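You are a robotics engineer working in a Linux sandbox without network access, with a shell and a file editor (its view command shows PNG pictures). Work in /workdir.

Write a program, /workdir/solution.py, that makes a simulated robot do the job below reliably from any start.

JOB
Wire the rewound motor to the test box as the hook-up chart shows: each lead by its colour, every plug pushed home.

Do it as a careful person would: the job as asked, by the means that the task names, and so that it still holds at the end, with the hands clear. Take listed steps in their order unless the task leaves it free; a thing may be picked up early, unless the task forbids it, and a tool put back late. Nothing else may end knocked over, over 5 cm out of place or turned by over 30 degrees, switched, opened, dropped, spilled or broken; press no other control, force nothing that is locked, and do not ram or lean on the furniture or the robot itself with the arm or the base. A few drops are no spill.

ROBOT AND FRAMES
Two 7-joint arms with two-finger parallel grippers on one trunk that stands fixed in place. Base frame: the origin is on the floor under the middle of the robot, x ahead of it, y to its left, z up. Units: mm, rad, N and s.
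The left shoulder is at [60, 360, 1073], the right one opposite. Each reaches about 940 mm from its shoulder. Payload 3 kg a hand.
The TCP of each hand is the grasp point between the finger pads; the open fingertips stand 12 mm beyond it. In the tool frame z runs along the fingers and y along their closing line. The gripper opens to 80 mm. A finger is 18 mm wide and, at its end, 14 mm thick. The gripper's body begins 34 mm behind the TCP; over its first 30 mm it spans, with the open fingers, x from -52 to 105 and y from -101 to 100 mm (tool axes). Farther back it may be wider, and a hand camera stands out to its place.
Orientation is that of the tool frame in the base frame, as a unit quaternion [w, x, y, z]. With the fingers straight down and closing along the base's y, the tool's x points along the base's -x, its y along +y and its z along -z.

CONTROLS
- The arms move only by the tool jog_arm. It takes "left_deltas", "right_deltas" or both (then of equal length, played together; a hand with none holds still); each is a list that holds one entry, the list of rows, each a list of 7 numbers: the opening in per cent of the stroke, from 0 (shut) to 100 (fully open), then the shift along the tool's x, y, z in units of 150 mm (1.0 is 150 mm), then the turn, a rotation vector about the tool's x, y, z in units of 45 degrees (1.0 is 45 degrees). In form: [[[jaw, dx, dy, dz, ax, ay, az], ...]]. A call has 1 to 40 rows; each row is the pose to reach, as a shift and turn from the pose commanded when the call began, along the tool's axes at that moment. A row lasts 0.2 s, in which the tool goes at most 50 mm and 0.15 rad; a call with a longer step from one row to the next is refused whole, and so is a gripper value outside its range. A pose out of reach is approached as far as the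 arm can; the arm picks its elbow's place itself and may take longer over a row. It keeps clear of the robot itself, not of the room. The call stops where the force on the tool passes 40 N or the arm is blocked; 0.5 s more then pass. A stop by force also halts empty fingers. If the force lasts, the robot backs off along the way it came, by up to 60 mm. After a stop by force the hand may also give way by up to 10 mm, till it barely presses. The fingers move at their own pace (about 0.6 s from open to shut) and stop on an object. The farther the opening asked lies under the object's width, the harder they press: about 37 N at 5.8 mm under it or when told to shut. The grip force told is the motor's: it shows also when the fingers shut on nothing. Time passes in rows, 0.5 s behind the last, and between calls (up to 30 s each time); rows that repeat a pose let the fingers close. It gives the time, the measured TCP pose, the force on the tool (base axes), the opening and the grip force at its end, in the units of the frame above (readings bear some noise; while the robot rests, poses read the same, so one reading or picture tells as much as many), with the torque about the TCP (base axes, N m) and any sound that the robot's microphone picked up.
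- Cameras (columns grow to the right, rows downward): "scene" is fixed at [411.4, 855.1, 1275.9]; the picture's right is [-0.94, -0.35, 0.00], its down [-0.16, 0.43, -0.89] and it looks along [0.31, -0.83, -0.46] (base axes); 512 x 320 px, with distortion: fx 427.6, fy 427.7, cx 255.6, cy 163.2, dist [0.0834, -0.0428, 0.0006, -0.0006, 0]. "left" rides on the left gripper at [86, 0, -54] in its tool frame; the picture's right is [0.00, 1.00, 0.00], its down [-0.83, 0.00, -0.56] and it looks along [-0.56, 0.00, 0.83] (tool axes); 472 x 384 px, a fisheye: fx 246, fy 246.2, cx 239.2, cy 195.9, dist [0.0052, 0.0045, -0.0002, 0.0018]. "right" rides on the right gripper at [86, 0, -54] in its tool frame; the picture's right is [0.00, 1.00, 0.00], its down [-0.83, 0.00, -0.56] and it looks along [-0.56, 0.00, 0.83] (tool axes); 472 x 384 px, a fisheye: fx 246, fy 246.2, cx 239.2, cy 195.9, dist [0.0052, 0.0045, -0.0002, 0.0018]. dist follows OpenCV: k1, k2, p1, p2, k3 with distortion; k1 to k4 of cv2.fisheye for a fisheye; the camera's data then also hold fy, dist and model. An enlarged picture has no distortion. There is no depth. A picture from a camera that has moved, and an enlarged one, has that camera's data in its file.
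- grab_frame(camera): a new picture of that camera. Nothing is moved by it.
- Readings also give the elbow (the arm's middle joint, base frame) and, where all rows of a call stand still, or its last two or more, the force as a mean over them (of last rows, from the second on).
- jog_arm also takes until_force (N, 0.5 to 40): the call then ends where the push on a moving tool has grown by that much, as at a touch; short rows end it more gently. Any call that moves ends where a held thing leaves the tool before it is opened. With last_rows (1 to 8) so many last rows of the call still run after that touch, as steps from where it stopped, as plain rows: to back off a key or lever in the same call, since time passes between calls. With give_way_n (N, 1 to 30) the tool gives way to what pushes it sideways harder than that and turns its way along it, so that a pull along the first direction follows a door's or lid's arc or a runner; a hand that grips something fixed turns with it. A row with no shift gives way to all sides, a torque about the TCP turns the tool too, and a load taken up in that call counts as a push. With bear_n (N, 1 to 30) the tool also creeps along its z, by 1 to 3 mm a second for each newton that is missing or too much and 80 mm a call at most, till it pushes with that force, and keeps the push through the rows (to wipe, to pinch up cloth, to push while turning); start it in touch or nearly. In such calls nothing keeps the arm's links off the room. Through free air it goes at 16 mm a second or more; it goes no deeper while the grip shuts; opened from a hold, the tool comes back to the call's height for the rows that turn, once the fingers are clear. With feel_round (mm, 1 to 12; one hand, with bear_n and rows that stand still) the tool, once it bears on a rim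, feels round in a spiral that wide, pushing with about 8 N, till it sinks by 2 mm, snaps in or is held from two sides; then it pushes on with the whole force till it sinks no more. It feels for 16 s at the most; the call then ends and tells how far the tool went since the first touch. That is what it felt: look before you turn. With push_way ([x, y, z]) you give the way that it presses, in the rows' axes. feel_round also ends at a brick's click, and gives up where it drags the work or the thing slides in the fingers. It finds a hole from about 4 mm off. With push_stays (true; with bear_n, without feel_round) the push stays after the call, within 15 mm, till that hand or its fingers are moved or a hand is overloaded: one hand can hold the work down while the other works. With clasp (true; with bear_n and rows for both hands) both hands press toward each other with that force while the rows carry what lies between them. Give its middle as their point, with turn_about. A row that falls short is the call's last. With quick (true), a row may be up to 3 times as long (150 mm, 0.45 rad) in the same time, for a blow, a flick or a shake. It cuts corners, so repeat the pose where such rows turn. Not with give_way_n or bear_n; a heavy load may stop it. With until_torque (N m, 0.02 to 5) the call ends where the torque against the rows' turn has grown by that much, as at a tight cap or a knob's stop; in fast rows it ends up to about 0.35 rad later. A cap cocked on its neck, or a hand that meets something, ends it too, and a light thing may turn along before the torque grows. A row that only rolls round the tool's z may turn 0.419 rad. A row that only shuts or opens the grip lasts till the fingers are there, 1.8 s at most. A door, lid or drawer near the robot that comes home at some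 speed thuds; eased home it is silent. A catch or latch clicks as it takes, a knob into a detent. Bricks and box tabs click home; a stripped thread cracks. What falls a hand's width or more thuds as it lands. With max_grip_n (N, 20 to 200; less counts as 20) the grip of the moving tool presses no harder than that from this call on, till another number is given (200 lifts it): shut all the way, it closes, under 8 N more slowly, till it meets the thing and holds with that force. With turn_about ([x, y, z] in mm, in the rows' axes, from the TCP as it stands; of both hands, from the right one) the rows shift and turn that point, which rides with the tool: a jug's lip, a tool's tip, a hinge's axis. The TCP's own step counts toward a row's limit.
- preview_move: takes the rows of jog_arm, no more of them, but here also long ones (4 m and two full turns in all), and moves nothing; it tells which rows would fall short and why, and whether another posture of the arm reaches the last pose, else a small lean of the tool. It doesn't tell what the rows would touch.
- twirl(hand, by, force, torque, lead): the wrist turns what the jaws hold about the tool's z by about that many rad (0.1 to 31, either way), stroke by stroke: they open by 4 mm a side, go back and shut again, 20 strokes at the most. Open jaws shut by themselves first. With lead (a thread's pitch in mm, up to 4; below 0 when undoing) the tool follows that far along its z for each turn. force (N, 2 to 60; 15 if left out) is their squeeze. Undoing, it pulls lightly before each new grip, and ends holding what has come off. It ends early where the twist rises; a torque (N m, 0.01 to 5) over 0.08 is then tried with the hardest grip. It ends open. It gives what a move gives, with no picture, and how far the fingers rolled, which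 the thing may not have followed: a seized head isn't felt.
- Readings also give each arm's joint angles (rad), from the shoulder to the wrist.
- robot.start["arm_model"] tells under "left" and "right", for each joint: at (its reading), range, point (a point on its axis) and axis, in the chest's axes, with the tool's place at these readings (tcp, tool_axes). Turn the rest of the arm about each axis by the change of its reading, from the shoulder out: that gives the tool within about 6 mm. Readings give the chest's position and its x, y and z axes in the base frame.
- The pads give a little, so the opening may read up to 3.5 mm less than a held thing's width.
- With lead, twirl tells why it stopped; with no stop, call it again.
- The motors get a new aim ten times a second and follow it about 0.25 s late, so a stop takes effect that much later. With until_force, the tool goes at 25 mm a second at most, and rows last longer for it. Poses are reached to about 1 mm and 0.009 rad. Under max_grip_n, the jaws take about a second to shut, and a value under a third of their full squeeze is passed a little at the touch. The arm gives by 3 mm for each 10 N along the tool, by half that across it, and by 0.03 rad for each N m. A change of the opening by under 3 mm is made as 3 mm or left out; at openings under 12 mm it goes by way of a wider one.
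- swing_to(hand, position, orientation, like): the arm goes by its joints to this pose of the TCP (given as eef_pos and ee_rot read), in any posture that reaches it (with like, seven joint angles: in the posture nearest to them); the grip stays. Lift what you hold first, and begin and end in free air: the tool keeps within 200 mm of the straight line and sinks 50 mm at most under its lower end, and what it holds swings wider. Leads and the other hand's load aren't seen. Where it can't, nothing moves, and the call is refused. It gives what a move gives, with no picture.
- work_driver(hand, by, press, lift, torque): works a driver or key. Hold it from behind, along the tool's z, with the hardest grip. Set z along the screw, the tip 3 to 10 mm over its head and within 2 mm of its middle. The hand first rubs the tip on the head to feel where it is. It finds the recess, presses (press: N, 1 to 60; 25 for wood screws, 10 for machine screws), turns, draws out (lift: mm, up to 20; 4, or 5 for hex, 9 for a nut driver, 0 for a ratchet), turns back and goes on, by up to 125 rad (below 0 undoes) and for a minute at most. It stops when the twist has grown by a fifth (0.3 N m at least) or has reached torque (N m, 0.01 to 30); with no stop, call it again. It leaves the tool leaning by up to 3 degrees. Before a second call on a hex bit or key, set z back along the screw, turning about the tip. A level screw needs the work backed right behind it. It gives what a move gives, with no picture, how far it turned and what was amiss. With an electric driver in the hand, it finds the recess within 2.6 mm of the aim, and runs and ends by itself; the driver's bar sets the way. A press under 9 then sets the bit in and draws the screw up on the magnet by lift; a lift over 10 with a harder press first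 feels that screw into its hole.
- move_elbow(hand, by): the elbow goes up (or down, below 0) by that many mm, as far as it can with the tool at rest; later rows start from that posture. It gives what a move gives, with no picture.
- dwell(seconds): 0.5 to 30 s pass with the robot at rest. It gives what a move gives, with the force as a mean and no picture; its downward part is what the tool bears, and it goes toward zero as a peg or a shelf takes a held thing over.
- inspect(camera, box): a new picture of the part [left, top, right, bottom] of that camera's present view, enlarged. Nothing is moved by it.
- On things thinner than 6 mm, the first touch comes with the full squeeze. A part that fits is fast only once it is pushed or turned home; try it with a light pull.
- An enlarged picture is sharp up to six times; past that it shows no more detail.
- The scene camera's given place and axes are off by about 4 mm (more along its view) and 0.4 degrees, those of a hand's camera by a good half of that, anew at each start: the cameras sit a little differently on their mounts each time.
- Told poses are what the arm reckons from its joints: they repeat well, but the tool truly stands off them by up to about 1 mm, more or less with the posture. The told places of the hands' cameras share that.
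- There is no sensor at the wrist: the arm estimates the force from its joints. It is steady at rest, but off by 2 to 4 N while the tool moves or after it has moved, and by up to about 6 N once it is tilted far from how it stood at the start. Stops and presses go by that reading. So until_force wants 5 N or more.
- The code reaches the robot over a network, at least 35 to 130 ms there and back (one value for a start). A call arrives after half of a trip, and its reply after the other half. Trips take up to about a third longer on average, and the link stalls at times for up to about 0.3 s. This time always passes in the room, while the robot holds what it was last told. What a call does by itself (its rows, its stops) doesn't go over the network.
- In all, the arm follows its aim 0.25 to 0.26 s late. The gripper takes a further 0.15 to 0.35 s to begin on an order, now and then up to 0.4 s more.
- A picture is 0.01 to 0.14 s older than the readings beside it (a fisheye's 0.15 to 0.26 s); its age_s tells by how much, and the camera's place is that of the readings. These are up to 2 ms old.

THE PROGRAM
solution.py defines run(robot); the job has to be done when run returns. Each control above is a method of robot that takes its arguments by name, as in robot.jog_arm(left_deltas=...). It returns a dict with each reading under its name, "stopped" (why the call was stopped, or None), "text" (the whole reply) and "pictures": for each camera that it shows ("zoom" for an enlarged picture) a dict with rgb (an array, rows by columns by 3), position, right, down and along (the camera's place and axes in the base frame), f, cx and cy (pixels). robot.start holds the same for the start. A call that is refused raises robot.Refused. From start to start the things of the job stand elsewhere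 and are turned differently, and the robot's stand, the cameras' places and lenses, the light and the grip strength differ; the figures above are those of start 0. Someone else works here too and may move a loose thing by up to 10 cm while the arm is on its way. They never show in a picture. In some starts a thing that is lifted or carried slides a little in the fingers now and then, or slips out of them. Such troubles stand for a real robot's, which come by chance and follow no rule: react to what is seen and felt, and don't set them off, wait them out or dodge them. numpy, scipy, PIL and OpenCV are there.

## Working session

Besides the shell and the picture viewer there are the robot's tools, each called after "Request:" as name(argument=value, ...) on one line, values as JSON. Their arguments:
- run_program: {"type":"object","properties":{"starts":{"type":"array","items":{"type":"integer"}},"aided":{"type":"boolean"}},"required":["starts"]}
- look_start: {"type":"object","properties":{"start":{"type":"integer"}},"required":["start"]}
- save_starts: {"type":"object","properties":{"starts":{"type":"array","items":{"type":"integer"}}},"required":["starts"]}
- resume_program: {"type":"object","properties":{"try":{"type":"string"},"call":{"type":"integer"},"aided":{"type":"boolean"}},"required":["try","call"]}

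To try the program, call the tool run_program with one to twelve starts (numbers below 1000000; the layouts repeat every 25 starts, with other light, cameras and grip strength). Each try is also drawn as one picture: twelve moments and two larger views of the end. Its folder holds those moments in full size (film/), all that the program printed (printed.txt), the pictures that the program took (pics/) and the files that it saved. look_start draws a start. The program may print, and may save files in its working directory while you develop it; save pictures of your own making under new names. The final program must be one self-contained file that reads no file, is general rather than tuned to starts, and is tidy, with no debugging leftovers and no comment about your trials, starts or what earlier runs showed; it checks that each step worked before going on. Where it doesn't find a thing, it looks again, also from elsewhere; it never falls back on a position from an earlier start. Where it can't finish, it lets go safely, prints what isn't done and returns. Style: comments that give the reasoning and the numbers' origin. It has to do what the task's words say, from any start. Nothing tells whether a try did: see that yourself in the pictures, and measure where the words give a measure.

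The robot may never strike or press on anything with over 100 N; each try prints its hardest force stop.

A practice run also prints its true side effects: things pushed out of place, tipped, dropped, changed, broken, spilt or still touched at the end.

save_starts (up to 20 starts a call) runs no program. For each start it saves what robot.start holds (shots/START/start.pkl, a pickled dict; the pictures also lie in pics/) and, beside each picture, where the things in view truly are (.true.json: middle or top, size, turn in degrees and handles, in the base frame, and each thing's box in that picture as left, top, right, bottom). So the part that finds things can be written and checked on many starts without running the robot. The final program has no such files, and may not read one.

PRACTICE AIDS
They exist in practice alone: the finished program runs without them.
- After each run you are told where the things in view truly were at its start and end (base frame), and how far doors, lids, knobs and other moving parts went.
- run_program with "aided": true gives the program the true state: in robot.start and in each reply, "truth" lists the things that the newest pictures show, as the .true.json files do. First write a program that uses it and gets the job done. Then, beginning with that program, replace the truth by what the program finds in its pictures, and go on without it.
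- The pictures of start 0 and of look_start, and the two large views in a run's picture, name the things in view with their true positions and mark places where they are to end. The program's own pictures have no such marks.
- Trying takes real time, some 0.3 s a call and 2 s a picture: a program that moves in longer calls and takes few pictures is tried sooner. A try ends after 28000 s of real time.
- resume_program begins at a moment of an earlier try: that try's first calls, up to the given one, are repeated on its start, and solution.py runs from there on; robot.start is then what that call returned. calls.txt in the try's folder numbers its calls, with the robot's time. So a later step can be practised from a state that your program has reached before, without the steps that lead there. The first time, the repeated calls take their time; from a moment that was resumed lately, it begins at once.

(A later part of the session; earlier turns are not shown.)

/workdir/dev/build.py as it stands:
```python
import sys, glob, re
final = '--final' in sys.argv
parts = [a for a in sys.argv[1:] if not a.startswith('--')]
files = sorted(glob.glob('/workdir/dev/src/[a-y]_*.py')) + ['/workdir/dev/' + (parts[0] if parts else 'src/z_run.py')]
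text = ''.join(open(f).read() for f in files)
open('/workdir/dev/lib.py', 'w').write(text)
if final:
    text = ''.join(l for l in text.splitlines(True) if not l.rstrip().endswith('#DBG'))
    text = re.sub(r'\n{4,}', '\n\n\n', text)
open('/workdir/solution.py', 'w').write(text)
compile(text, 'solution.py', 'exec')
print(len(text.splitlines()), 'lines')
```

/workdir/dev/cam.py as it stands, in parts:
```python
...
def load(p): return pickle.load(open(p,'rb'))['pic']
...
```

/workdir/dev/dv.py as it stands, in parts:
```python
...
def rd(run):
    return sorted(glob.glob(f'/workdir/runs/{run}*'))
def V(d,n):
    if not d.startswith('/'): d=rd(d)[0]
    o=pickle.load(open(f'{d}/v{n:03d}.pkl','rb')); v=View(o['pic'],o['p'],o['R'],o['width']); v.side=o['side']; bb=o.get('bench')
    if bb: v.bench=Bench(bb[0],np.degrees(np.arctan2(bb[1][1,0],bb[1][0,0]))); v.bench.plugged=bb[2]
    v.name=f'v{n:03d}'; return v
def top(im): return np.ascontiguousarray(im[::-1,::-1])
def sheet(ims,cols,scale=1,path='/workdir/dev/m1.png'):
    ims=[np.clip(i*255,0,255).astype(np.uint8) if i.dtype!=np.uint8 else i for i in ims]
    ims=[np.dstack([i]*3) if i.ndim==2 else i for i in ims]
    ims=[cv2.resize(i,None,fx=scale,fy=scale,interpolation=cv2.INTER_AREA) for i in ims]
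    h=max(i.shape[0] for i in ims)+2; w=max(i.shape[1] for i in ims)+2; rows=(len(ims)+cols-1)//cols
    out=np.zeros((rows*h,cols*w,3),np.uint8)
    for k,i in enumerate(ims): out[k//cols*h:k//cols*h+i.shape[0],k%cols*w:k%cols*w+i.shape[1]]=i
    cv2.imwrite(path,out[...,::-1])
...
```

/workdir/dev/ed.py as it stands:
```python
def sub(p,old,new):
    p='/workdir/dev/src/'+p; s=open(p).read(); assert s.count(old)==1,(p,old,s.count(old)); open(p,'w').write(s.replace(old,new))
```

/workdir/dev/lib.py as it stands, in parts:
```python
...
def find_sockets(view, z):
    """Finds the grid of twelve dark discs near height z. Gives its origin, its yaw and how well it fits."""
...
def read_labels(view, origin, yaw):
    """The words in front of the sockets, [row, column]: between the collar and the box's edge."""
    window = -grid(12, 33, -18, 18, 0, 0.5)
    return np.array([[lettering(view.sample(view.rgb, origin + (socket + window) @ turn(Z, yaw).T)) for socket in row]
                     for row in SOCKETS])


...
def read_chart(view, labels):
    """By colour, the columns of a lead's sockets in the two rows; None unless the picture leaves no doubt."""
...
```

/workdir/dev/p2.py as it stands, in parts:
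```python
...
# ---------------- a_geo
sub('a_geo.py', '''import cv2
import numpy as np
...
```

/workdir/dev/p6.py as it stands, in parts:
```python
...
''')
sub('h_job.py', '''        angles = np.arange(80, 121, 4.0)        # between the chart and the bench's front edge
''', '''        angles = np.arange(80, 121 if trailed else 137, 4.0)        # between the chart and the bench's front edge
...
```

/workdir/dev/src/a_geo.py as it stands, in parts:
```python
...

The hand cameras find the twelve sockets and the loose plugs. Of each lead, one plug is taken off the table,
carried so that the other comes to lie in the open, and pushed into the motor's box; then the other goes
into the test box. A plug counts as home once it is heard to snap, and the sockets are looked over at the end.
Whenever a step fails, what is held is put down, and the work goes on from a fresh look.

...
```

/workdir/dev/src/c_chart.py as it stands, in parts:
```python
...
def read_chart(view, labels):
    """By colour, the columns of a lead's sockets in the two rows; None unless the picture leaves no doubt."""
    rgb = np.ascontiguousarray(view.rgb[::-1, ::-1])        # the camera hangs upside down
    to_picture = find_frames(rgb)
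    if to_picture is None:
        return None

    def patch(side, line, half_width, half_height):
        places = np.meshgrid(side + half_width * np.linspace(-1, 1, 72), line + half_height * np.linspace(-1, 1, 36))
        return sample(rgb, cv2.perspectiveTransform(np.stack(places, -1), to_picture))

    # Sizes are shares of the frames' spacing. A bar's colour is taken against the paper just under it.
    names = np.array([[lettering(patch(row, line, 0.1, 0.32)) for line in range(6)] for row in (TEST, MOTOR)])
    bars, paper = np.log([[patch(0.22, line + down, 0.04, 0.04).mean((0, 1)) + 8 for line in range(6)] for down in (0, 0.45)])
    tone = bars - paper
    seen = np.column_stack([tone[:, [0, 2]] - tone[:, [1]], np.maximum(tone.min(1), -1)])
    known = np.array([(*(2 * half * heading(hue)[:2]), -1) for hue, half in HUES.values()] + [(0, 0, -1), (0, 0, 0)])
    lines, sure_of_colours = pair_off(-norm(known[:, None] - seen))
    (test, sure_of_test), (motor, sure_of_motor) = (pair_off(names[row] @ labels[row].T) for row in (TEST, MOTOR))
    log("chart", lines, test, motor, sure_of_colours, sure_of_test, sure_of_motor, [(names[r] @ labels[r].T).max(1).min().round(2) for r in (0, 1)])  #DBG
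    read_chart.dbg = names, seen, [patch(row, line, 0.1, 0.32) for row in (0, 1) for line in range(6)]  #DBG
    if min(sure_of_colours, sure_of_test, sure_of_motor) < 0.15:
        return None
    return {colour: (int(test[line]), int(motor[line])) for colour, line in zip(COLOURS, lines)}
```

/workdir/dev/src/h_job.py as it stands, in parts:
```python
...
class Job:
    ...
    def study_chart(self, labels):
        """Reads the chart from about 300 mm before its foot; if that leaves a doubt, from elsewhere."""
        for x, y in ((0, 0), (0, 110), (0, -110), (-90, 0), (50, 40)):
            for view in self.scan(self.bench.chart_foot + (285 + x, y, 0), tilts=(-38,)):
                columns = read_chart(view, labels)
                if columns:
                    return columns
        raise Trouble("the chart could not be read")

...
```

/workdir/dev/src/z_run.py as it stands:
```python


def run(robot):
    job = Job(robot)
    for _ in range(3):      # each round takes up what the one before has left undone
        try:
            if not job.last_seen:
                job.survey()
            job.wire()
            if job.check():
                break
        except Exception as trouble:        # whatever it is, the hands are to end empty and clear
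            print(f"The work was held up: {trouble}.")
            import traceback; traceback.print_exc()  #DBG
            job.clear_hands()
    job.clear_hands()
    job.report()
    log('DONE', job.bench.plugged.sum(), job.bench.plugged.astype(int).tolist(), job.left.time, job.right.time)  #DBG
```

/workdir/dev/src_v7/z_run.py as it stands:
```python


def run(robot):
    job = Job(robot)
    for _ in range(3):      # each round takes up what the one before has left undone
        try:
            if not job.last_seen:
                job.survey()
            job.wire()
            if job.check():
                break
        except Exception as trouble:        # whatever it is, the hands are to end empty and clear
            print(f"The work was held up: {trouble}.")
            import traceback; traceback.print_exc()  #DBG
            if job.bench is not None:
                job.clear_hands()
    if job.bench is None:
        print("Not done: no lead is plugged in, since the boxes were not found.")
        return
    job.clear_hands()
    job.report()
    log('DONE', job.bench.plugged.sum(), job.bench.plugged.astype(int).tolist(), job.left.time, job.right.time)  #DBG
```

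Request:
run_program(starts=[125,126,127,128,104,130,131,132,133,134,135,111])

```text
start 125: the program ran to its end; ended at 29 s after 24 calls; force stops 0; side effects: none; picture: runs/047_start125/film.png
truly, at the start (base frame, mm): red test lead middle [614.0, 246.0, 722.0]; red plug middle [560.0, 155.0, 726.0], turned -13.0 degrees; red plug middle [602.0, 141.0, 726.0], turned 148.0 degrees; blue test lead middle [604.0, -403.0, 723.0]; blue plug middle [575.0, -302.0, 726.0], turned 173.0 degrees; blue plug middle [619.0, -299.0, 726.0], turned 116.0 degrees; yellow test lead middle [691.0, 325.0, 722.0]; yellow plug middle [654.0, 226.0, 726.0], turned -4.0 degrees; yellow plug middle [698.0, 219.0, 726.0], turned 164.0 degrees; black test lead middle [679.0, -415.0, 723.0]; black plug middle [665.0, -311.0, 726.0], turned 165.0 degrees; black plug middle [709.0, -314.0, 726.0], turned 5.0 degrees; green test lead middle [799.0, 270.0, 722.0]; green plug middle [794.0, 165.0, 726.0], turned 15.0 degrees; green plug middle [838.0, 172.0, 726.0], turned -176.0 degrees; white test lead middle [757.0, -357.0, 723.0]
truly, at the end (base frame, mm): red test lead middle [614.0, 246.0, 722.0]; red plug middle [560.0, 155.0, 726.0], turned -13.0 degrees; red plug middle [602.0, 141.0, 726.0], turned 148.0 degrees; blue test lead middle [604.0, -403.0, 723.0]; blue plug middle [575.0, -302.0, 726.0], turned 173.0 degrees; blue plug middle [619.0, -299.0, 726.0], turned 116.0 degrees; yellow test lead middle [691.0, 325.0, 722.0]; yellow plug middle [654.0, 226.0, 726.0], turned -4.0 degrees; yellow plug middle [698.0, 219.0, 726.0], turned 164.0 degrees; black test lead middle [679.0, -415.0, 723.0]; black plug middle [665.0, -311.0, 726.0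], turned 165.0 degrees; black plug middle [709.0, -314.0, 726.0], turned 5.0 degrees; green test lead middle [799.0, 270.0, 722.0]; green plug middle [794.0, 165.0, 726.0], turned 15.0 degrees; green plug middle [838.0, 172.0, 726.0], turned -176.0 degrees; white test lead middle [757.0, -357.0, 723.0]
[True, True, False, True]

start 126: the program ran to its end; ended at 27 s after 17 calls; force stops 0; side effects: none; picture: runs/047_start126/film.png
truly, at the start (base frame, mm): red test lead middle [592.0, 137.0, 722.0]; red plug middle [612.0, 34.0, 726.0], turned -164.0 degrees; red plug middle [653.0, 51.0, 726.0], turned -170.0 degrees; blue test lead middle [665.0, -480.0, 723.0]; blue plug middle [631.0, -381.0, 726.0], turned 176.0 degrees; blue plug middle [675.0, -376.0, 726.0], turned 118.0 degrees; yellow test lead middle [758.0, 171.0, 722.0]; yellow plug middle [713.0, 76.0, 726.0], turned -9.0 degrees; yellow plug middle [756.0, 66.0, 726.0], turned 159.0 degrees; black test lead middle [749.0, -466.0, 723.0]; black plug middle [737.0, -361.0, 726.0], turned 164.0 degrees; black plug middle [780.0, -366.0, 726.0], turned 4.0 degrees; green test lead middle [869.0, 185.0, 722.0]; green plug middle [813.0, 96.0, 726.0], turned -14.0 degrees; green plug middle [854.0, 81.0, 726.0], turned 154.0 degrees; white test lead middle [814.0, -511.0, 723.0]
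truly, at the end (base frame, mm): red test lead middle [592.0, 137.0, 722.0]; red plug middle [612.0, 34.0, 726.0], turned -164.0 degrees; red plug middle [653.0, 51.0, 726.0], turned -170.0 degrees; blue test lead middle [665.0, -480.0, 723.0]; blue plug middle [631.0, -381.0, 726.0], turned 176.0 degrees; blue plug middle [675.0, -376.0, 726.0], turned 118.0 degrees; yellow test lead middle [758.0, 171.0, 722.0]; yellow plug middle [713.0, 76.0, 726.0], turned -9.0 degrees; yellow plug middle [756.0, 66.0, 726.0], turned 159.0 degrees; black test lead middle [749.0, -466.0, 723.0]; black plug middle [737.0, -361.0, 726.0], turned 164.0 degrees; black plug middle [780.0, -366.0, 726.0], turned 4.0 degrees; green test lead middle [869.0, 185.0, 722.0]; green plug middle [813.0, 96.0, 726.0], turned -14.0 degrees; green plug middle [854.0, 81.0, 726.0], turned 154.0 degrees; white test lead middle [814.0, -511.0, 723.0]
[False, True]

start 127: the program ran to its end; ended at 29 s after 23 calls; force stops 0; side effects: none; picture: runs/047_start127/film.png
truly, at the start (base frame, mm): red test lead middle [636.0, 353.0, 723.0]; red plug middle [562.0, 285.0, 726.0], turned -30.0 degrees; red plug middle [599.0, 247.0, 726.0], turned -31.0 degrees; blue test lead middle [582.0, -267.0, 723.0]; blue plug middle [547.0, -167.0, 726.0], turned 177.0 degrees; blue plug middle [591.0, -162.0, 726.0], turned 119.0 degrees; yellow test lead middle [663.0, 367.0, 723.0]; yellow plug middle [651.0, 261.0, 726.0], turned -145.0 degrees; yellow plug middle [695.0, 268.0, 726.0], turned 123.0 degrees; black test lead middle [673.0, -356.0, 723.0]; black plug middle [671.0, -251.0, 726.0], turned 159.0 degrees; black plug middle [714.0, -259.0, 726.0], turned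 -2.0 degrees; green test lead middle [895.0, 218.0, 722.0]; green plug middle [857.0, 120.0, 726.0], turned -3.0 degrees; green plug middle [900.0, 113.0, 726.0], turned 165.0 degrees; white test lead middle [774.0, -342.0, 723.0]
truly, at the end (base frame, mm): red test lead middle [636.0, 353.0, 723.0]; red plug middle [562.0, 285.0, 726.0], turned -30.0 degrees; red plug middle [599.0, 247.0, 726.0], turned -31.0 degrees; blue test lead middle [582.0, -267.0, 723.0]; blue plug middle [547.0, -167.0, 726.0], turned 177.0 degrees; blue plug middle [591.0, -162.0, 726.0], turned 119.0 degrees; yellow test lead middle [663.0, 367.0, 723.0]; yellow plug middle [651.0, 261.0, 726.0], turned -145.0 degrees; yellow plug middle [695.0, 268.0, 726.0], turned 123.0 degrees; black test lead middle [673.0, -356.0, 723.0]; black plug middle [671.0, -251.0, 726.0], turned 159.0 degrees; black plug middle [714.0, -259.0, 726.0], turned -2.0 degrees; green test lead middle [895.0, 218.0, 722.0]; green plug middle [857.0, 120.0, 726.0], turned -3.0 degrees; green plug middle [900.0, 113.0, 726.0], turned 165.0 degrees; white test lead middle [774.0, -342.0, 723.0]
[True, True, False, True]

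start 128: the program ran to its end; ended at 34 s after 25 calls; force stops 0; side effects: none; picture: runs/047_start128/film.png
truly, at the start (base frame, mm): red test lead middle [635.0, 335.0, 722.0]; red plug middle [575.0, 248.0, 726.0], turned -17.0 degrees; red plug middle [616.0, 231.0, 726.0], turned 145.0 degrees; blue test lead middle [616.0, -315.0, 723.0]; blue plug middle [591.0, -213.0, 726.0], turned 171.0 degrees; blue plug middle [635.0, -211.0, 726.0], turned 114.0 degrees; yellow test lead middle [729.0, 335.0, 724.0]; yellow plug middle [682.0, 238.0, 726.0], turned 164.0 degrees; yellow plug middle [725.0, 231.0, 726.0], turned 164.0 degrees; black test lead middle [715.0, -303.0, 723.0]; black plug middle [679.0, -204.0, 726.0], turned 178.0 degrees; black plug middle [722.0, -198.0, 726.0], turned 17.0 degrees; green test lead middle [795.0, 345.0, 724.0]; green plug middle [770.0, 247.0, 726.0], turned -2.0 degrees; green plug middle [809.0, 237.0, 726.0], turned -4.0 degrees; white test lead middle [831.0, -344.0, 723.0]
truly, at the end (base frame, mm): red test lead middle [635.0, 335.0, 722.0]; red plug middle [575.0, 248.0, 726.0], turned -17.0 degrees; red plug middle [616.0, 231.0, 726.0], turned 145.0 degrees; blue test lead middle [616.0, -315.0, 723.0]; blue plug middle [591.0, -213.0, 726.0], turned 171.0 degrees; blue plug middle [635.0, -211.0, 726.0], turned 114.0 degrees; yellow test lead middle [729.0, 335.0, 724.0]; yellow plug middle [682.0, 238.0, 726.0], turned 164.0 degrees; yellow plug middle [725.0, 231.0, 726.0], turned 164.0 degrees; black test lead middle [715.0, -303.0, 723.0]; black plug middle [679.0, -204.0, 726.0], turned 178.0 degrees; black plug middle [722.0, -198.0, 726.0], turned 17.0 degrees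; green test lead middle [795.0, 345.0, 724.0]; green plug middle [770.0, 247.0, 726.0], turned -2.0 degrees; green plug middle [809.0, 237.0, 726.0], turned -4.0 degrees; white test lead middle [831.0, -344.0, 723.0]
[True, True, False, True]

start 104: the program ran to its end; ended at 30 s after 23 calls; force stops 0; side effects: none; picture: runs/047_start104/film.png
truly, at the start (base frame, mm): red test lead middle [677.0, 349.0, 724.0]; red plug middle [608.0, 272.0, 726.0], turned 154.0 degrees; red plug middle [646.0, 247.0, 726.0], turned 147.0 degrees; blue test lead middle [595.0, -289.0, 722.0]; blue plug middle [611.0, -185.0, 726.0], turned -21.0 degrees; blue plug middle [652.0, -201.0, 726.0], turned 103.0 degrees; yellow test lead middle [703.0, 346.0, 724.0]; yellow plug middle [719.0, 244.0, 726.0], turned 17.0 degrees; yellow plug middle [759.0, 255.0, 726.0], turned 23.0 degrees; black test lead middle [740.0, -337.0, 723.0]; black plug middle [703.0, -238.0, 726.0], turned 179.0 degrees; black plug middle [746.0, -232.0, 726.0], turned 17.0 degrees; green test lead middle [822.0, 326.0, 722.0]; green plug middle [812.0, 221.0, 726.0], turned 12.0 degrees; green plug middle [855.0, 226.0, 726.0], turned -180.0 degrees; white test lead middle [812.0, -381.0, 723.0]
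truly, at the end (base frame, mm): red test lead middle [677.0, 349.0, 724.0]; red plug middle [608.0, 272.0, 726.0], turned 154.0 degrees; red plug middle [646.0, 247.0, 726.0], turned 147.0 degrees; blue test lead middle [595.0, -289.0, 722.0]; blue plug middle [611.0, -185.0, 726.0], turned -21.0 degrees; blue plug middle [652.0, -201.0, 726.0], turned 103.0 degrees; yellow test lead middle [703.0, 346.0, 724.0]; yellow plug middle [719.0, 244.0, 726.0], turned 17.0 degrees; yellow plug middle [759.0, 255.0, 726.0], turned 23.0 degrees; black test lead middle [740.0, -337.0, 723.0]; black plug middle [703.0, -238.0, 726.0], turned 179.0 degrees; black plug middle [746.0, -232.0, 726.0], turned 17.0 degrees; green test lead middle [822.0, 326.0, 722.0]; green plug middle [812.0, 221.0, 726.0], turned 12.0 degrees; green plug middle [855.0, 226.0, 726.0], turned -180.0 degrees; white test lead middle [812.0, -381.0, 723.0]
[True, True, False, True]

start 130: the program ran to its end; ended at 29 s after 22 calls; force stops 0; side effects: none; picture: runs/047_start130/film.png
truly, at the start (base frame, mm): red test lead middle [608.0, 188.0, 722.0]; red plug middle [563.0, 93.0, 726.0], turned -7.0 degrees; red plug middle [606.0, 83.0, 726.0], turned 155.0 degrees; blue test lead middle [563.0, -463.0, 723.0]; blue plug middle [576.0, -358.0, 726.0], turned 151.0 degrees; blue plug middle [617.0, -373.0, 726.0], turned 93.0 degrees; yellow test lead middle [726.0, 227.0, 722.0]; yellow plug middle [678.0, 134.0, 726.0], turned -11.0 degrees; yellow plug middle [720.0, 122.0, 726.0], turned 160.0 degrees; black test lead middle [711.0, -428.0, 723.0]; black plug middle [669.0, -331.0, 726.0], turned -179.0 degrees; black plug middle [712.0, -322.0, 726.0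], turned 20.0 degrees; green test lead middle [801.0, 191.0, 722.0]; green plug middle [825.0, 88.0, 726.0], turned 36.0 degrees; green plug middle [864.0, 107.0, 726.0], turned -164.0 degrees; white test lead middle [799.0, -447.0, 723.0]
truly, at the end (base frame, mm): red test lead middle [608.0, 188.0, 722.0]; red plug middle [563.0, 93.0, 726.0], turned -7.0 degrees; red plug middle [606.0, 83.0, 726.0], turned 155.0 degrees; blue test lead middle [563.0, -463.0, 723.0]; blue plug middle [576.0, -358.0, 726.0], turned 151.0 degrees; blue plug middle [617.0, -373.0, 726.0], turned 93.0 degrees; yellow test lead middle [726.0, 227.0, 722.0]; yellow plug middle [678.0, 134.0, 726.0], turned -11.0 degrees; yellow plug middle [720.0, 122.0, 726.0], turned 160.0 degrees; black test lead middle [711.0, -428.0, 723.0]; black plug middle [669.0, -331.0, 726.0], turned -179.0 degrees; black plug middle [712.0, -322.0, 726.0], turned 20.0 degrees; green test lead middle [801.0, 191.0, 722.0]; green plug middle [825.0, 88.0, 726.0], turned 36.0 degrees; green plug middle [864.0, 107.0, 726.0], turned -164.0 degrees; white test lead middle [799.0, -447.0, 723.0]
[True, True, False, True]

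start 131: the program ran to its end; ended at 29 s after 22 calls; force stops 0; side effects: none; picture: runs/047_start131/film.png
truly, at the start (base frame, mm): red test lead middle [610.0, 346.0, 723.0]; red plug middle [557.0, 252.0, 726.0], turned 164.0 degrees; red plug middle [600.0, 245.0, 726.0], turned 160.0 degrees; blue test lead middle [555.0, -312.0, 723.0]; blue plug middle [584.0, -211.0, 726.0], turned 138.0 degrees; blue plug middle [623.0, -232.0, 726.0], turned 90.0 degrees; yellow test lead middle [672.0, 328.0, 724.0]; yellow plug middle [682.0, 222.0, 726.0], turned 16.0 degrees; yellow plug middle [725.0, 237.0, 726.0], turned 18.0 degrees; black test lead middle [685.0, -331.0, 724.0]; black plug middle [679.0, -217.0, 726.0], turned -2.0 degrees; black plug middle [725.0, -243.0, 726.0], turned -21.0 degrees; green test lead middle [782.0, 302.0, 722.0]; green plug middle [796.0, 198.0, 726.0], turned 26.0 degrees; green plug middle [838.0, 213.0, 726.0], turned -166.0 degrees; white test lead middle [753.0, -288.0, 723.0]
truly, at the end (base frame, mm): red test lead middle [610.0, 346.0, 723.0]; red plug middle [557.0, 252.0, 726.0], turned 164.0 degrees; red plug middle [600.0, 245.0, 726.0], turned 160.0 degrees; blue test lead middle [555.0, -312.0, 723.0]; blue plug middle [584.0, -211.0, 726.0], turned 138.0 degrees; blue plug middle [623.0, -232.0, 726.0], turned 90.0 degrees; yellow test lead middle [672.0, 328.0, 724.0]; yellow plug middle [682.0, 222.0, 726.0], turned 16.0 degrees; yellow plug middle [725.0, 237.0, 726.0], turned 18.0 degrees; black test lead middle [685.0, -331.0, 724.0]; black plug middle [679.0, -217.0, 726.0], turned -2.0 degrees; black plug middle [725.0, -243.0, 726.0], turned -21.0 degrees; green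 test lead middle [782.0, 302.0, 722.0]; green plug middle [796.0, 198.0, 726.0], turned 26.0 degrees; green plug middle [838.0, 213.0, 726.0], turned -166.0 degrees; white test lead middle [753.0, -288.0, 723.0]
[True, True, False, True]

start 132: the program ran to its end; ended at 28 s after 23 calls; force stops 0; side effects: none; picture: runs/047_start132/film.png
truly, at the start (base frame, mm): red test lead middle [536.0, 359.0, 722.0]; red plug middle [570.0, 260.0, 726.0], turned -149.0 degrees; red plug middle [608.0, 283.0, 726.0], turned -150.0 degrees; blue test lead middle [574.0, -314.0, 723.0]; blue plug middle [545.0, -213.0, 726.0], turned 173.0 degrees; blue plug middle [589.0, -210.0, 726.0], turned 116.0 degrees; yellow test lead middle [742.0, 279.0, 722.0]; yellow plug middle [676.0, 197.0, 726.0], turned -23.0 degrees; yellow plug middle [715.0, 177.0, 726.0], turned 145.0 degrees; black test lead middle [675.0, -348.0, 723.0]; black plug middle [650.0, -246.0, 726.0], turned 172.0 degrees; black plug middle [694.0, -245.0, 726.0], turned 10.0 degrees; green test lead middle [892.0, 244.0, 722.0]; green plug middle [848.0, 149.0, 726.0], turned -7.0 degrees; green plug middle [891.0, 139.0, 726.0], turned 161.0 degrees; white test lead middle [794.0, -359.0, 723.0]
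truly, at the end (base frame, mm): red test lead middle [536.0, 359.0, 722.0]; red plug middle [570.0, 260.0, 726.0], turned -149.0 degrees; red plug middle [608.0, 283.0, 726.0], turned -150.0 degrees; blue test lead middle [574.0, -314.0, 723.0]; blue plug middle [545.0, -213.0, 726.0], turned 173.0 degrees; blue plug middle [589.0, -210.0, 726.0], turned 116.0 degrees; yellow test lead middle [742.0, 279.0, 722.0]; yellow plug middle [676.0, 197.0, 726.0], turned -23.0 degrees; yellow plug middle [715.0, 177.0, 726.0], turned 145.0 degrees; black test lead middle [675.0, -348.0, 723.0]; black plug middle [650.0, -246.0, 726.0], turned 172.0 degrees; black plug middle [694.0, -245.0, 726.0], turned 10.0 degrees; green test lead middle [892.0, 244.0, 722.0]; green plug middle [848.0, 149.0, 726.0], turned -7.0 degrees; green plug middle [891.0, 139.0, 726.0], turned 161.0 degrees; white test lead middle [794.0, -359.0, 723.0]
[True, True, False, True]

start 133: the program ran to its end; ended at 31 s after 22 calls; force stops 0; side effects: none; picture: runs/047_start133/film.png
truly, at the start (base frame, mm): red test lead middle [606.0, 185.0, 722.0]; red plug middle [607.0, 79.0, 726.0], turned 18.0 degrees; red plug middle [650.0, 89.0, 726.0], turned 180.0 degrees; blue test lead middle [632.0, -421.0, 723.0]; blue plug middle [634.0, -315.0, 726.0], turned 156.0 degrees; blue plug middle [677.0, -326.0, 726.0], turned 100.0 degrees; yellow test lead middle [782.0, 229.0, 724.0]; yellow plug middle [709.0, 153.0, 726.0], turned 147.0 degrees; yellow plug middle [746.0, 130.0, 726.0], turned 148.0 degrees; black test lead middle [715.0, -442.0, 723.0]; black plug middle [728.0, -338.0, 726.0], turned 151.0 degrees; black plug middle [769.0, -352.0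, 726.0], turned -9.0 degrees; green test lead middle [858.0, 241.0, 724.0]; green plug middle [854.0, 137.0, 726.0], turned 10.0 degrees; green plug middle [898.0, 142.0, 726.0], turned 10.0 degrees; white test lead middle [876.0, -460.0, 723.0]
truly, at the end (base frame, mm): red test lead middle [606.0, 185.0, 722.0]; red plug middle [607.0, 79.0, 726.0], turned 18.0 degrees; red plug middle [650.0, 89.0, 726.0], turned 180.0 degrees; blue test lead middle [632.0, -421.0, 723.0]; blue plug middle [634.0, -315.0, 726.0], turned 156.0 degrees; blue plug middle [677.0, -326.0, 726.0], turned 100.0 degrees; yellow test lead middle [782.0, 229.0, 724.0]; yellow plug middle [709.0, 153.0, 726.0], turned 147.0 degrees; yellow plug middle [746.0, 130.0, 726.0], turned 148.0 degrees; black test lead middle [715.0, -442.0, 723.0]; black plug middle [728.0, -338.0, 726.0], turned 151.0 degrees; black plug middle [769.0, -352.0, 726.0], turned -9.0 degrees; green test lead middle [858.0, 241.0, 724.0]; green plug middle [854.0, 137.0, 726.0], turned 10.0 degrees; green plug middle [898.0, 142.0, 726.0], turned 10.0 degrees; white test lead middle [876.0, -460.0, 723.0]
[True, True, False, True]

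start 134: the program ran to its end; ended at 30 s after 23 calls; force stops 0; side effects: none; picture: runs/047_start134/film.png
truly, at the start (base frame, mm): red test lead middle [693.0, 185.0, 722.0]; red plug middle [622.0, 106.0, 726.0], turned 2.0 degrees; red plug middle [660.0, 85.0, 726.0], turned 123.0 degrees; blue test lead middle [666.0, -407.0, 723.0]; blue plug middle [617.0, -314.0, 726.0], turned -175.0 degrees; blue plug middle [659.0, -302.0, 726.0], turned 127.0 degrees; yellow test lead middle [759.0, 246.0, 724.0]; yellow plug middle [732.0, 145.0, 726.0], turned -15.0 degrees; yellow plug middle [775.0, 141.0, 726.0], turned 1.0 degrees; black test lead middle [749.0, -403.0, 723.0]; black plug middle [735.0, -299.0, 726.0], turned 165.0 degrees; black plug middle [778.0, -302.0, 726.0], turned 5.0 degrees; green test lead middle [827.0, 213.0, 722.0]; green plug middle [828.0, 107.0, 726.0], turned 20.0 degrees; green plug middle [871.0, 118.0, 726.0], turned -178.0 degrees; white test lead middle [825.0, -411.0, 723.0]
truly, at the end (base frame, mm): red test lead middle [693.0, 185.0, 722.0]; red plug middle [622.0, 106.0, 726.0], turned 2.0 degrees; red plug middle [660.0, 85.0, 726.0], turned 123.0 degrees; blue test lead middle [666.0, -407.0, 723.0]; blue plug middle [617.0, -314.0, 726.0], turned -175.0 degrees; blue plug middle [659.0, -302.0, 726.0], turned 127.0 degrees; yellow test lead middle [759.0, 246.0, 724.0]; yellow plug middle [732.0, 145.0, 726.0], turned -15.0 degrees; yellow plug middle [775.0, 141.0, 726.0], turned 1.0 degrees; black test lead middle [749.0, -403.0, 723.0]; black plug middle [735.0, -299.0, 726.0], turned 165.0 degrees; black plug middle [778.0, -302.0, 726.0], turned 5.0 degrees; green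 test lead middle [827.0, 213.0, 722.0]; green plug middle [828.0, 107.0, 726.0], turned 20.0 degrees; green plug middle [871.0, 118.0, 726.0], turned -178.0 degrees; white test lead middle [825.0, -411.0, 723.0]
[True, True, False, True]

start 135: the program ran to its end; ended at 29 s after 22 calls; force stops 0; side effects: none; picture: runs/047_start135/film.png
truly, at the start (base frame, mm): red test lead middle [536.0, 134.0, 722.0]; red plug middle [572.0, 35.0, 726.0], turned -149.0 degrees; red plug middle [609.0, 58.0, 726.0], turned -149.0 degrees; blue test lead middle [599.0, -460.0, 723.0]; blue plug middle [562.0, -361.0, 726.0], turned 173.0 degrees; blue plug middle [605.0, -356.0, 726.0], turned 176.0 degrees; yellow test lead middle [744.0, 129.0, 722.0]; yellow plug middle [674.0, 51.0, 726.0], turned -24.0 degrees; yellow plug middle [712.0, 29.0, 726.0], turned 136.0 degrees; black test lead middle [650.0, -487.0, 724.0]; black plug middle [651.0, -382.0, 726.0], turned 170.0 degrees; black plug middle [694.0, -390.0, 726.0], turned 166.0 degrees; green test lead middle [816.0, 220.0, 723.0]; green plug middle [750.0, 137.0, 726.0], turned -159.0 degrees; green plug middle [790.0, 118.0, 726.0], turned 125.0 degrees; white test lead middle [750.0, -496.0, 723.0]
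truly, at the end (base frame, mm): red test lead middle [536.0, 134.0, 722.0]; red plug middle [572.0, 35.0, 726.0], turned -149.0 degrees; red plug middle [609.0, 58.0, 726.0], turned -149.0 degrees; blue test lead middle [599.0, -460.0, 723.0]; blue plug middle [562.0, -361.0, 726.0], turned 173.0 degrees; blue plug middle [605.0, -356.0, 726.0], turned 176.0 degrees; yellow test lead middle [744.0, 129.0, 722.0]; yellow plug middle [674.0, 51.0, 726.0], turned -24.0 degrees; yellow plug middle [712.0, 29.0, 726.0], turned 136.0 degrees; black test lead middle [650.0, -487.0, 724.0]; black plug middle [651.0, -382.0, 726.0], turned 170.0 degrees; black plug middle [694.0, -390.0, 726.0], turned 166.0 degrees; green test lead middle [816.0, 220.0, 723.0]; green plug middle [750.0, 137.0, 726.0], turned -159.0 degrees; green plug middle [790.0, 118.0, 726.0], turned 125.0 degrees; white test lead middle [750.0, -496.0, 723.0]
[True, True, False, True]

start 111: the program ran to its end; ended at 29 s after 22 calls; force stops 0; side effects: none; picture: runs/047_start111/film.png
truly, at the start (base frame, mm): red test lead middle [658.0, 232.0, 723.0]; red plug middle [616.0, 132.0, 726.0], turned -8.0 degrees; red plug middle [658.0, 131.0, 726.0], turned 145.0 degrees; blue test lead middle [608.0, -467.0, 723.0]; blue plug middle [616.0, -362.0, 726.0], turned 152.0 degrees; blue plug middle [658.0, -375.0, 726.0], turned 96.0 degrees; yellow test lead middle [735.0, 208.0, 722.0]; yellow plug middle [709.0, 106.0, 726.0], turned 4.0 degrees; yellow plug middle [753.0, 104.0, 726.0], turned 168.0 degrees; black test lead middle [731.0, -425.0, 723.0]; black plug middle [719.0, -321.0, 726.0], turned 164.0 degrees; black plug middle [763.0, -325.0, 726.0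], turned 3.0 degrees; green test lead middle [752.0, 281.0, 724.0]; green plug middle [741.0, 174.0, 726.0], turned 2.0 degrees; green plug middle [790.0, 183.0, 726.0], turned 10.0 degrees; white test lead middle [875.0, -412.0, 723.0]
truly, at the end (base frame, mm): red test lead middle [658.0, 232.0, 723.0]; red plug middle [616.0, 132.0, 726.0], turned -8.0 degrees; red plug middle [658.0, 131.0, 726.0], turned 145.0 degrees; blue test lead middle [608.0, -467.0, 723.0]; blue plug middle [616.0, -362.0, 726.0], turned 152.0 degrees; blue plug middle [658.0, -375.0, 726.0], turned 96.0 degrees; yellow test lead middle [735.0, 208.0, 722.0]; yellow plug middle [709.0, 106.0, 726.0], turned 4.0 degrees; yellow plug middle [753.0, 104.0, 726.0], turned 168.0 degrees; black test lead middle [731.0, -425.0, 723.0]; black plug middle [719.0, -321.0, 726.0], turned 164.0 degrees; black plug middle [763.0, -325.0, 726.0], turned 3.0 degrees; green test lead middle [752.0, 281.0, 724.0]; green plug middle [741.0, 174.0, 726.0], turned 2.0 degrees; green plug middle [790.0, 183.0, 726.0], turned 10.0 degrees; white test lead middle [875.0, -412.0, 723.0]
[True, True, False, True]
```

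```bash
cd /workdir/dev && python3 build.py && cat > t28.py <<'E'
from dv import *
import sys,os
ims=[]
for d in rd(sys.argv[1]):
    f=d+'/org.pkl'
    if not os.path.exists(f): pickle.dump(find_sockets(V(d,1),760),open(f,'wb'))
    o,yaw,_=pickle.load(open(f,'rb'))
    L=read_labels(V(d,2),o,yaw)
    print(d[-8:])
    for n in range(4,len(glob.glob(d+'/v*.pkl'))+1):
        r=read_chart(V(d,n),L)
        if r is None: print('NONE')
        if d[-3:] in('126','111'): ims.append(top(V(d,n).rgb))
sheet(ims,6,0.4)
E
python3 t28.py 047 | grep -v ^grid | sed 's/np.float64//g; s/\[0 2 4 1 3 5\] \[0 1 2 3 4 5\] \[1 5 3 2 0 4\]/OK/; s/frames/|/; s/chart//; s/[][(),]//g' | tr '\n' ' ' | sed 's/start/\n/g'
```

```text
1712 lines

104 | 13 1.49  OK 0.9 0.48 0.28 0.87 0.91 | 12 1.24  OK 0.93 0.36 0.25 0.83 0.85 | 7 14 NONE | 13 1.23  OK 0.92 0.43 0.26 0.84 0.82 
111 | 12 1.61  OK 0.86 0.69 0.28 0.99 0.95 | 12 1.21  OK 0.89 0.7 0.28 0.98 0.95 | 11 14 NONE | 13 1.31  OK 0.9 0.67 0.28 0.98 0.95 
125 | 12 1.63  OK 0.89 0.54 0.29 0.9 0.78 | 12 1.05  OK 0.9 0.39 0.23 0.84 0.75 | 7 14 NONE | 14 1.46  OK 0.91 0.41 0.25 0.84 0.76 
126 | 7 14 NONE | 13 2.13  OK 0.95 0.65 0.29 0.96 0.93 
127 | 12 1.48  OK 0.84 0.64 0.28 0.99 0.97 | 13 1.58  OK 0.85 0.63 0.3 0.99 0.97 | 8 14 NONE | 15 1.54  OK 0.84 0.65 0.27 0.99 0.99 
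128 | 13 1.09  OK 0.84 0.62 0.26 0.97 0.88 | 13 1.87  OK 0.88 0.63 0.3 0.97 0.82 | 7 14 NONE | 13 1.42  OK 0.88 0.64 0.28 0.97 0.92 
130 | 14 0.8  OK 0.89 0.68 0.26 0.98 0.98 | 13 1.35  OK 0.89 0.65 0.26 0.99 0.97 | 12 14 NONE | 13 1.3  OK 0.91 0.66 0.25 0.98 0.96 
131 | 13 2.02  OK 0.87 0.62 0.29 0.98 0.89 | 12 2.71  OK 0.89 0.64 0.27 0.98 0.91 | 7 14 NONE | 13 3.28  OK 0.9 0.62 0.28 0.97 0.93 
132 | 14 3.0  OK 0.88 0.63 0.23 0.93 0.76 | 13 1.68  OK 0.84 0.62 0.2 0.93 0.74 | 7 14 NONE | 14 1.56  OK 0.84 0.59 0.23 0.93 0.76 
133 | 12 1.06  OK 0.84 0.72 0.33 0.99 0.99 | 12 1.89  OK 0.86 0.65 0.3 0.99 0.97 | 9 14 NONE | 14 1.44  OK 0.84 0.66 0.33 0.99 0.98 
134 | 14 1.58  OK 0.85 0.7 0.32 0.99 0.94 | 13 1.1  OK 0.83 0.71 0.35 0.98 0.95 | 9 14 NONE | 13 0.77  OK 0.85 0.7 0.35 0.99 0.97 
135 | 12 1.47  OK 0.85 0.67 0.26 0.99 0.99 | 12 1.36  OK 0.86 0.69 0.27 0.98 0.99 | 7 14 NONE | 13 1.75  OK 0.85 0.63 0.27 0.99 0.99 
```

View /workdir/dev/m1.png

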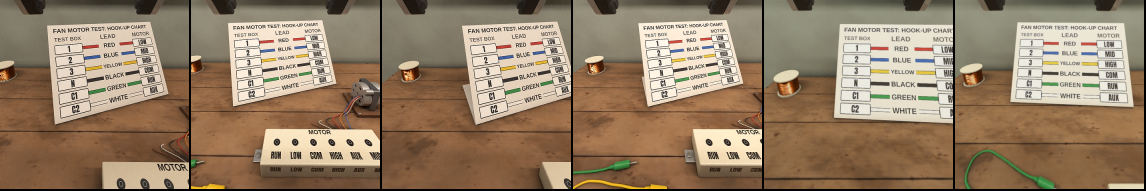

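```bash
cd /workdir/dev && python3 - <<'E'
from ed import sub
sub('h_job.py','((0, 0), (0, 110), (0, -110), (-90, 0), (50, 40))','((0, 0), (-50, 0), (-20, -100), (-20, 100), (-110, 0), (50, 0))')
sub('c_chart.py','''    if min(sure_of_colours, sure_of_test, sure_of_motor) < 0.15:
''','''    if min(sure_of_colours, sure_of_test, sure_of_motor) < 0.1:      # a third of what parts the two most alike words
''')
sub('a_geo.py','''The hand cameras find the twelve sockets and the loose plugs. Of each lead, one plug is taken off the table,
carried so that the other comes to lie in the open, and pushed into the motor's box; then the other goes
into the test box. A plug counts as home once it is heard to snap, and the sockets are looked over at the end.
''','''The hand cameras read the chart, and find the twelve sockets and the loose plugs. Of each lead, one plug is taken off
the table, carried so that the other comes to lie in the open, and pushed into the motor's box; then the other goes
into the test box. A plug counts as home once it is heard to snap, and the sockets are looked over at the end.
''')
E
python3 build.py
```

```text
1712 lines
```

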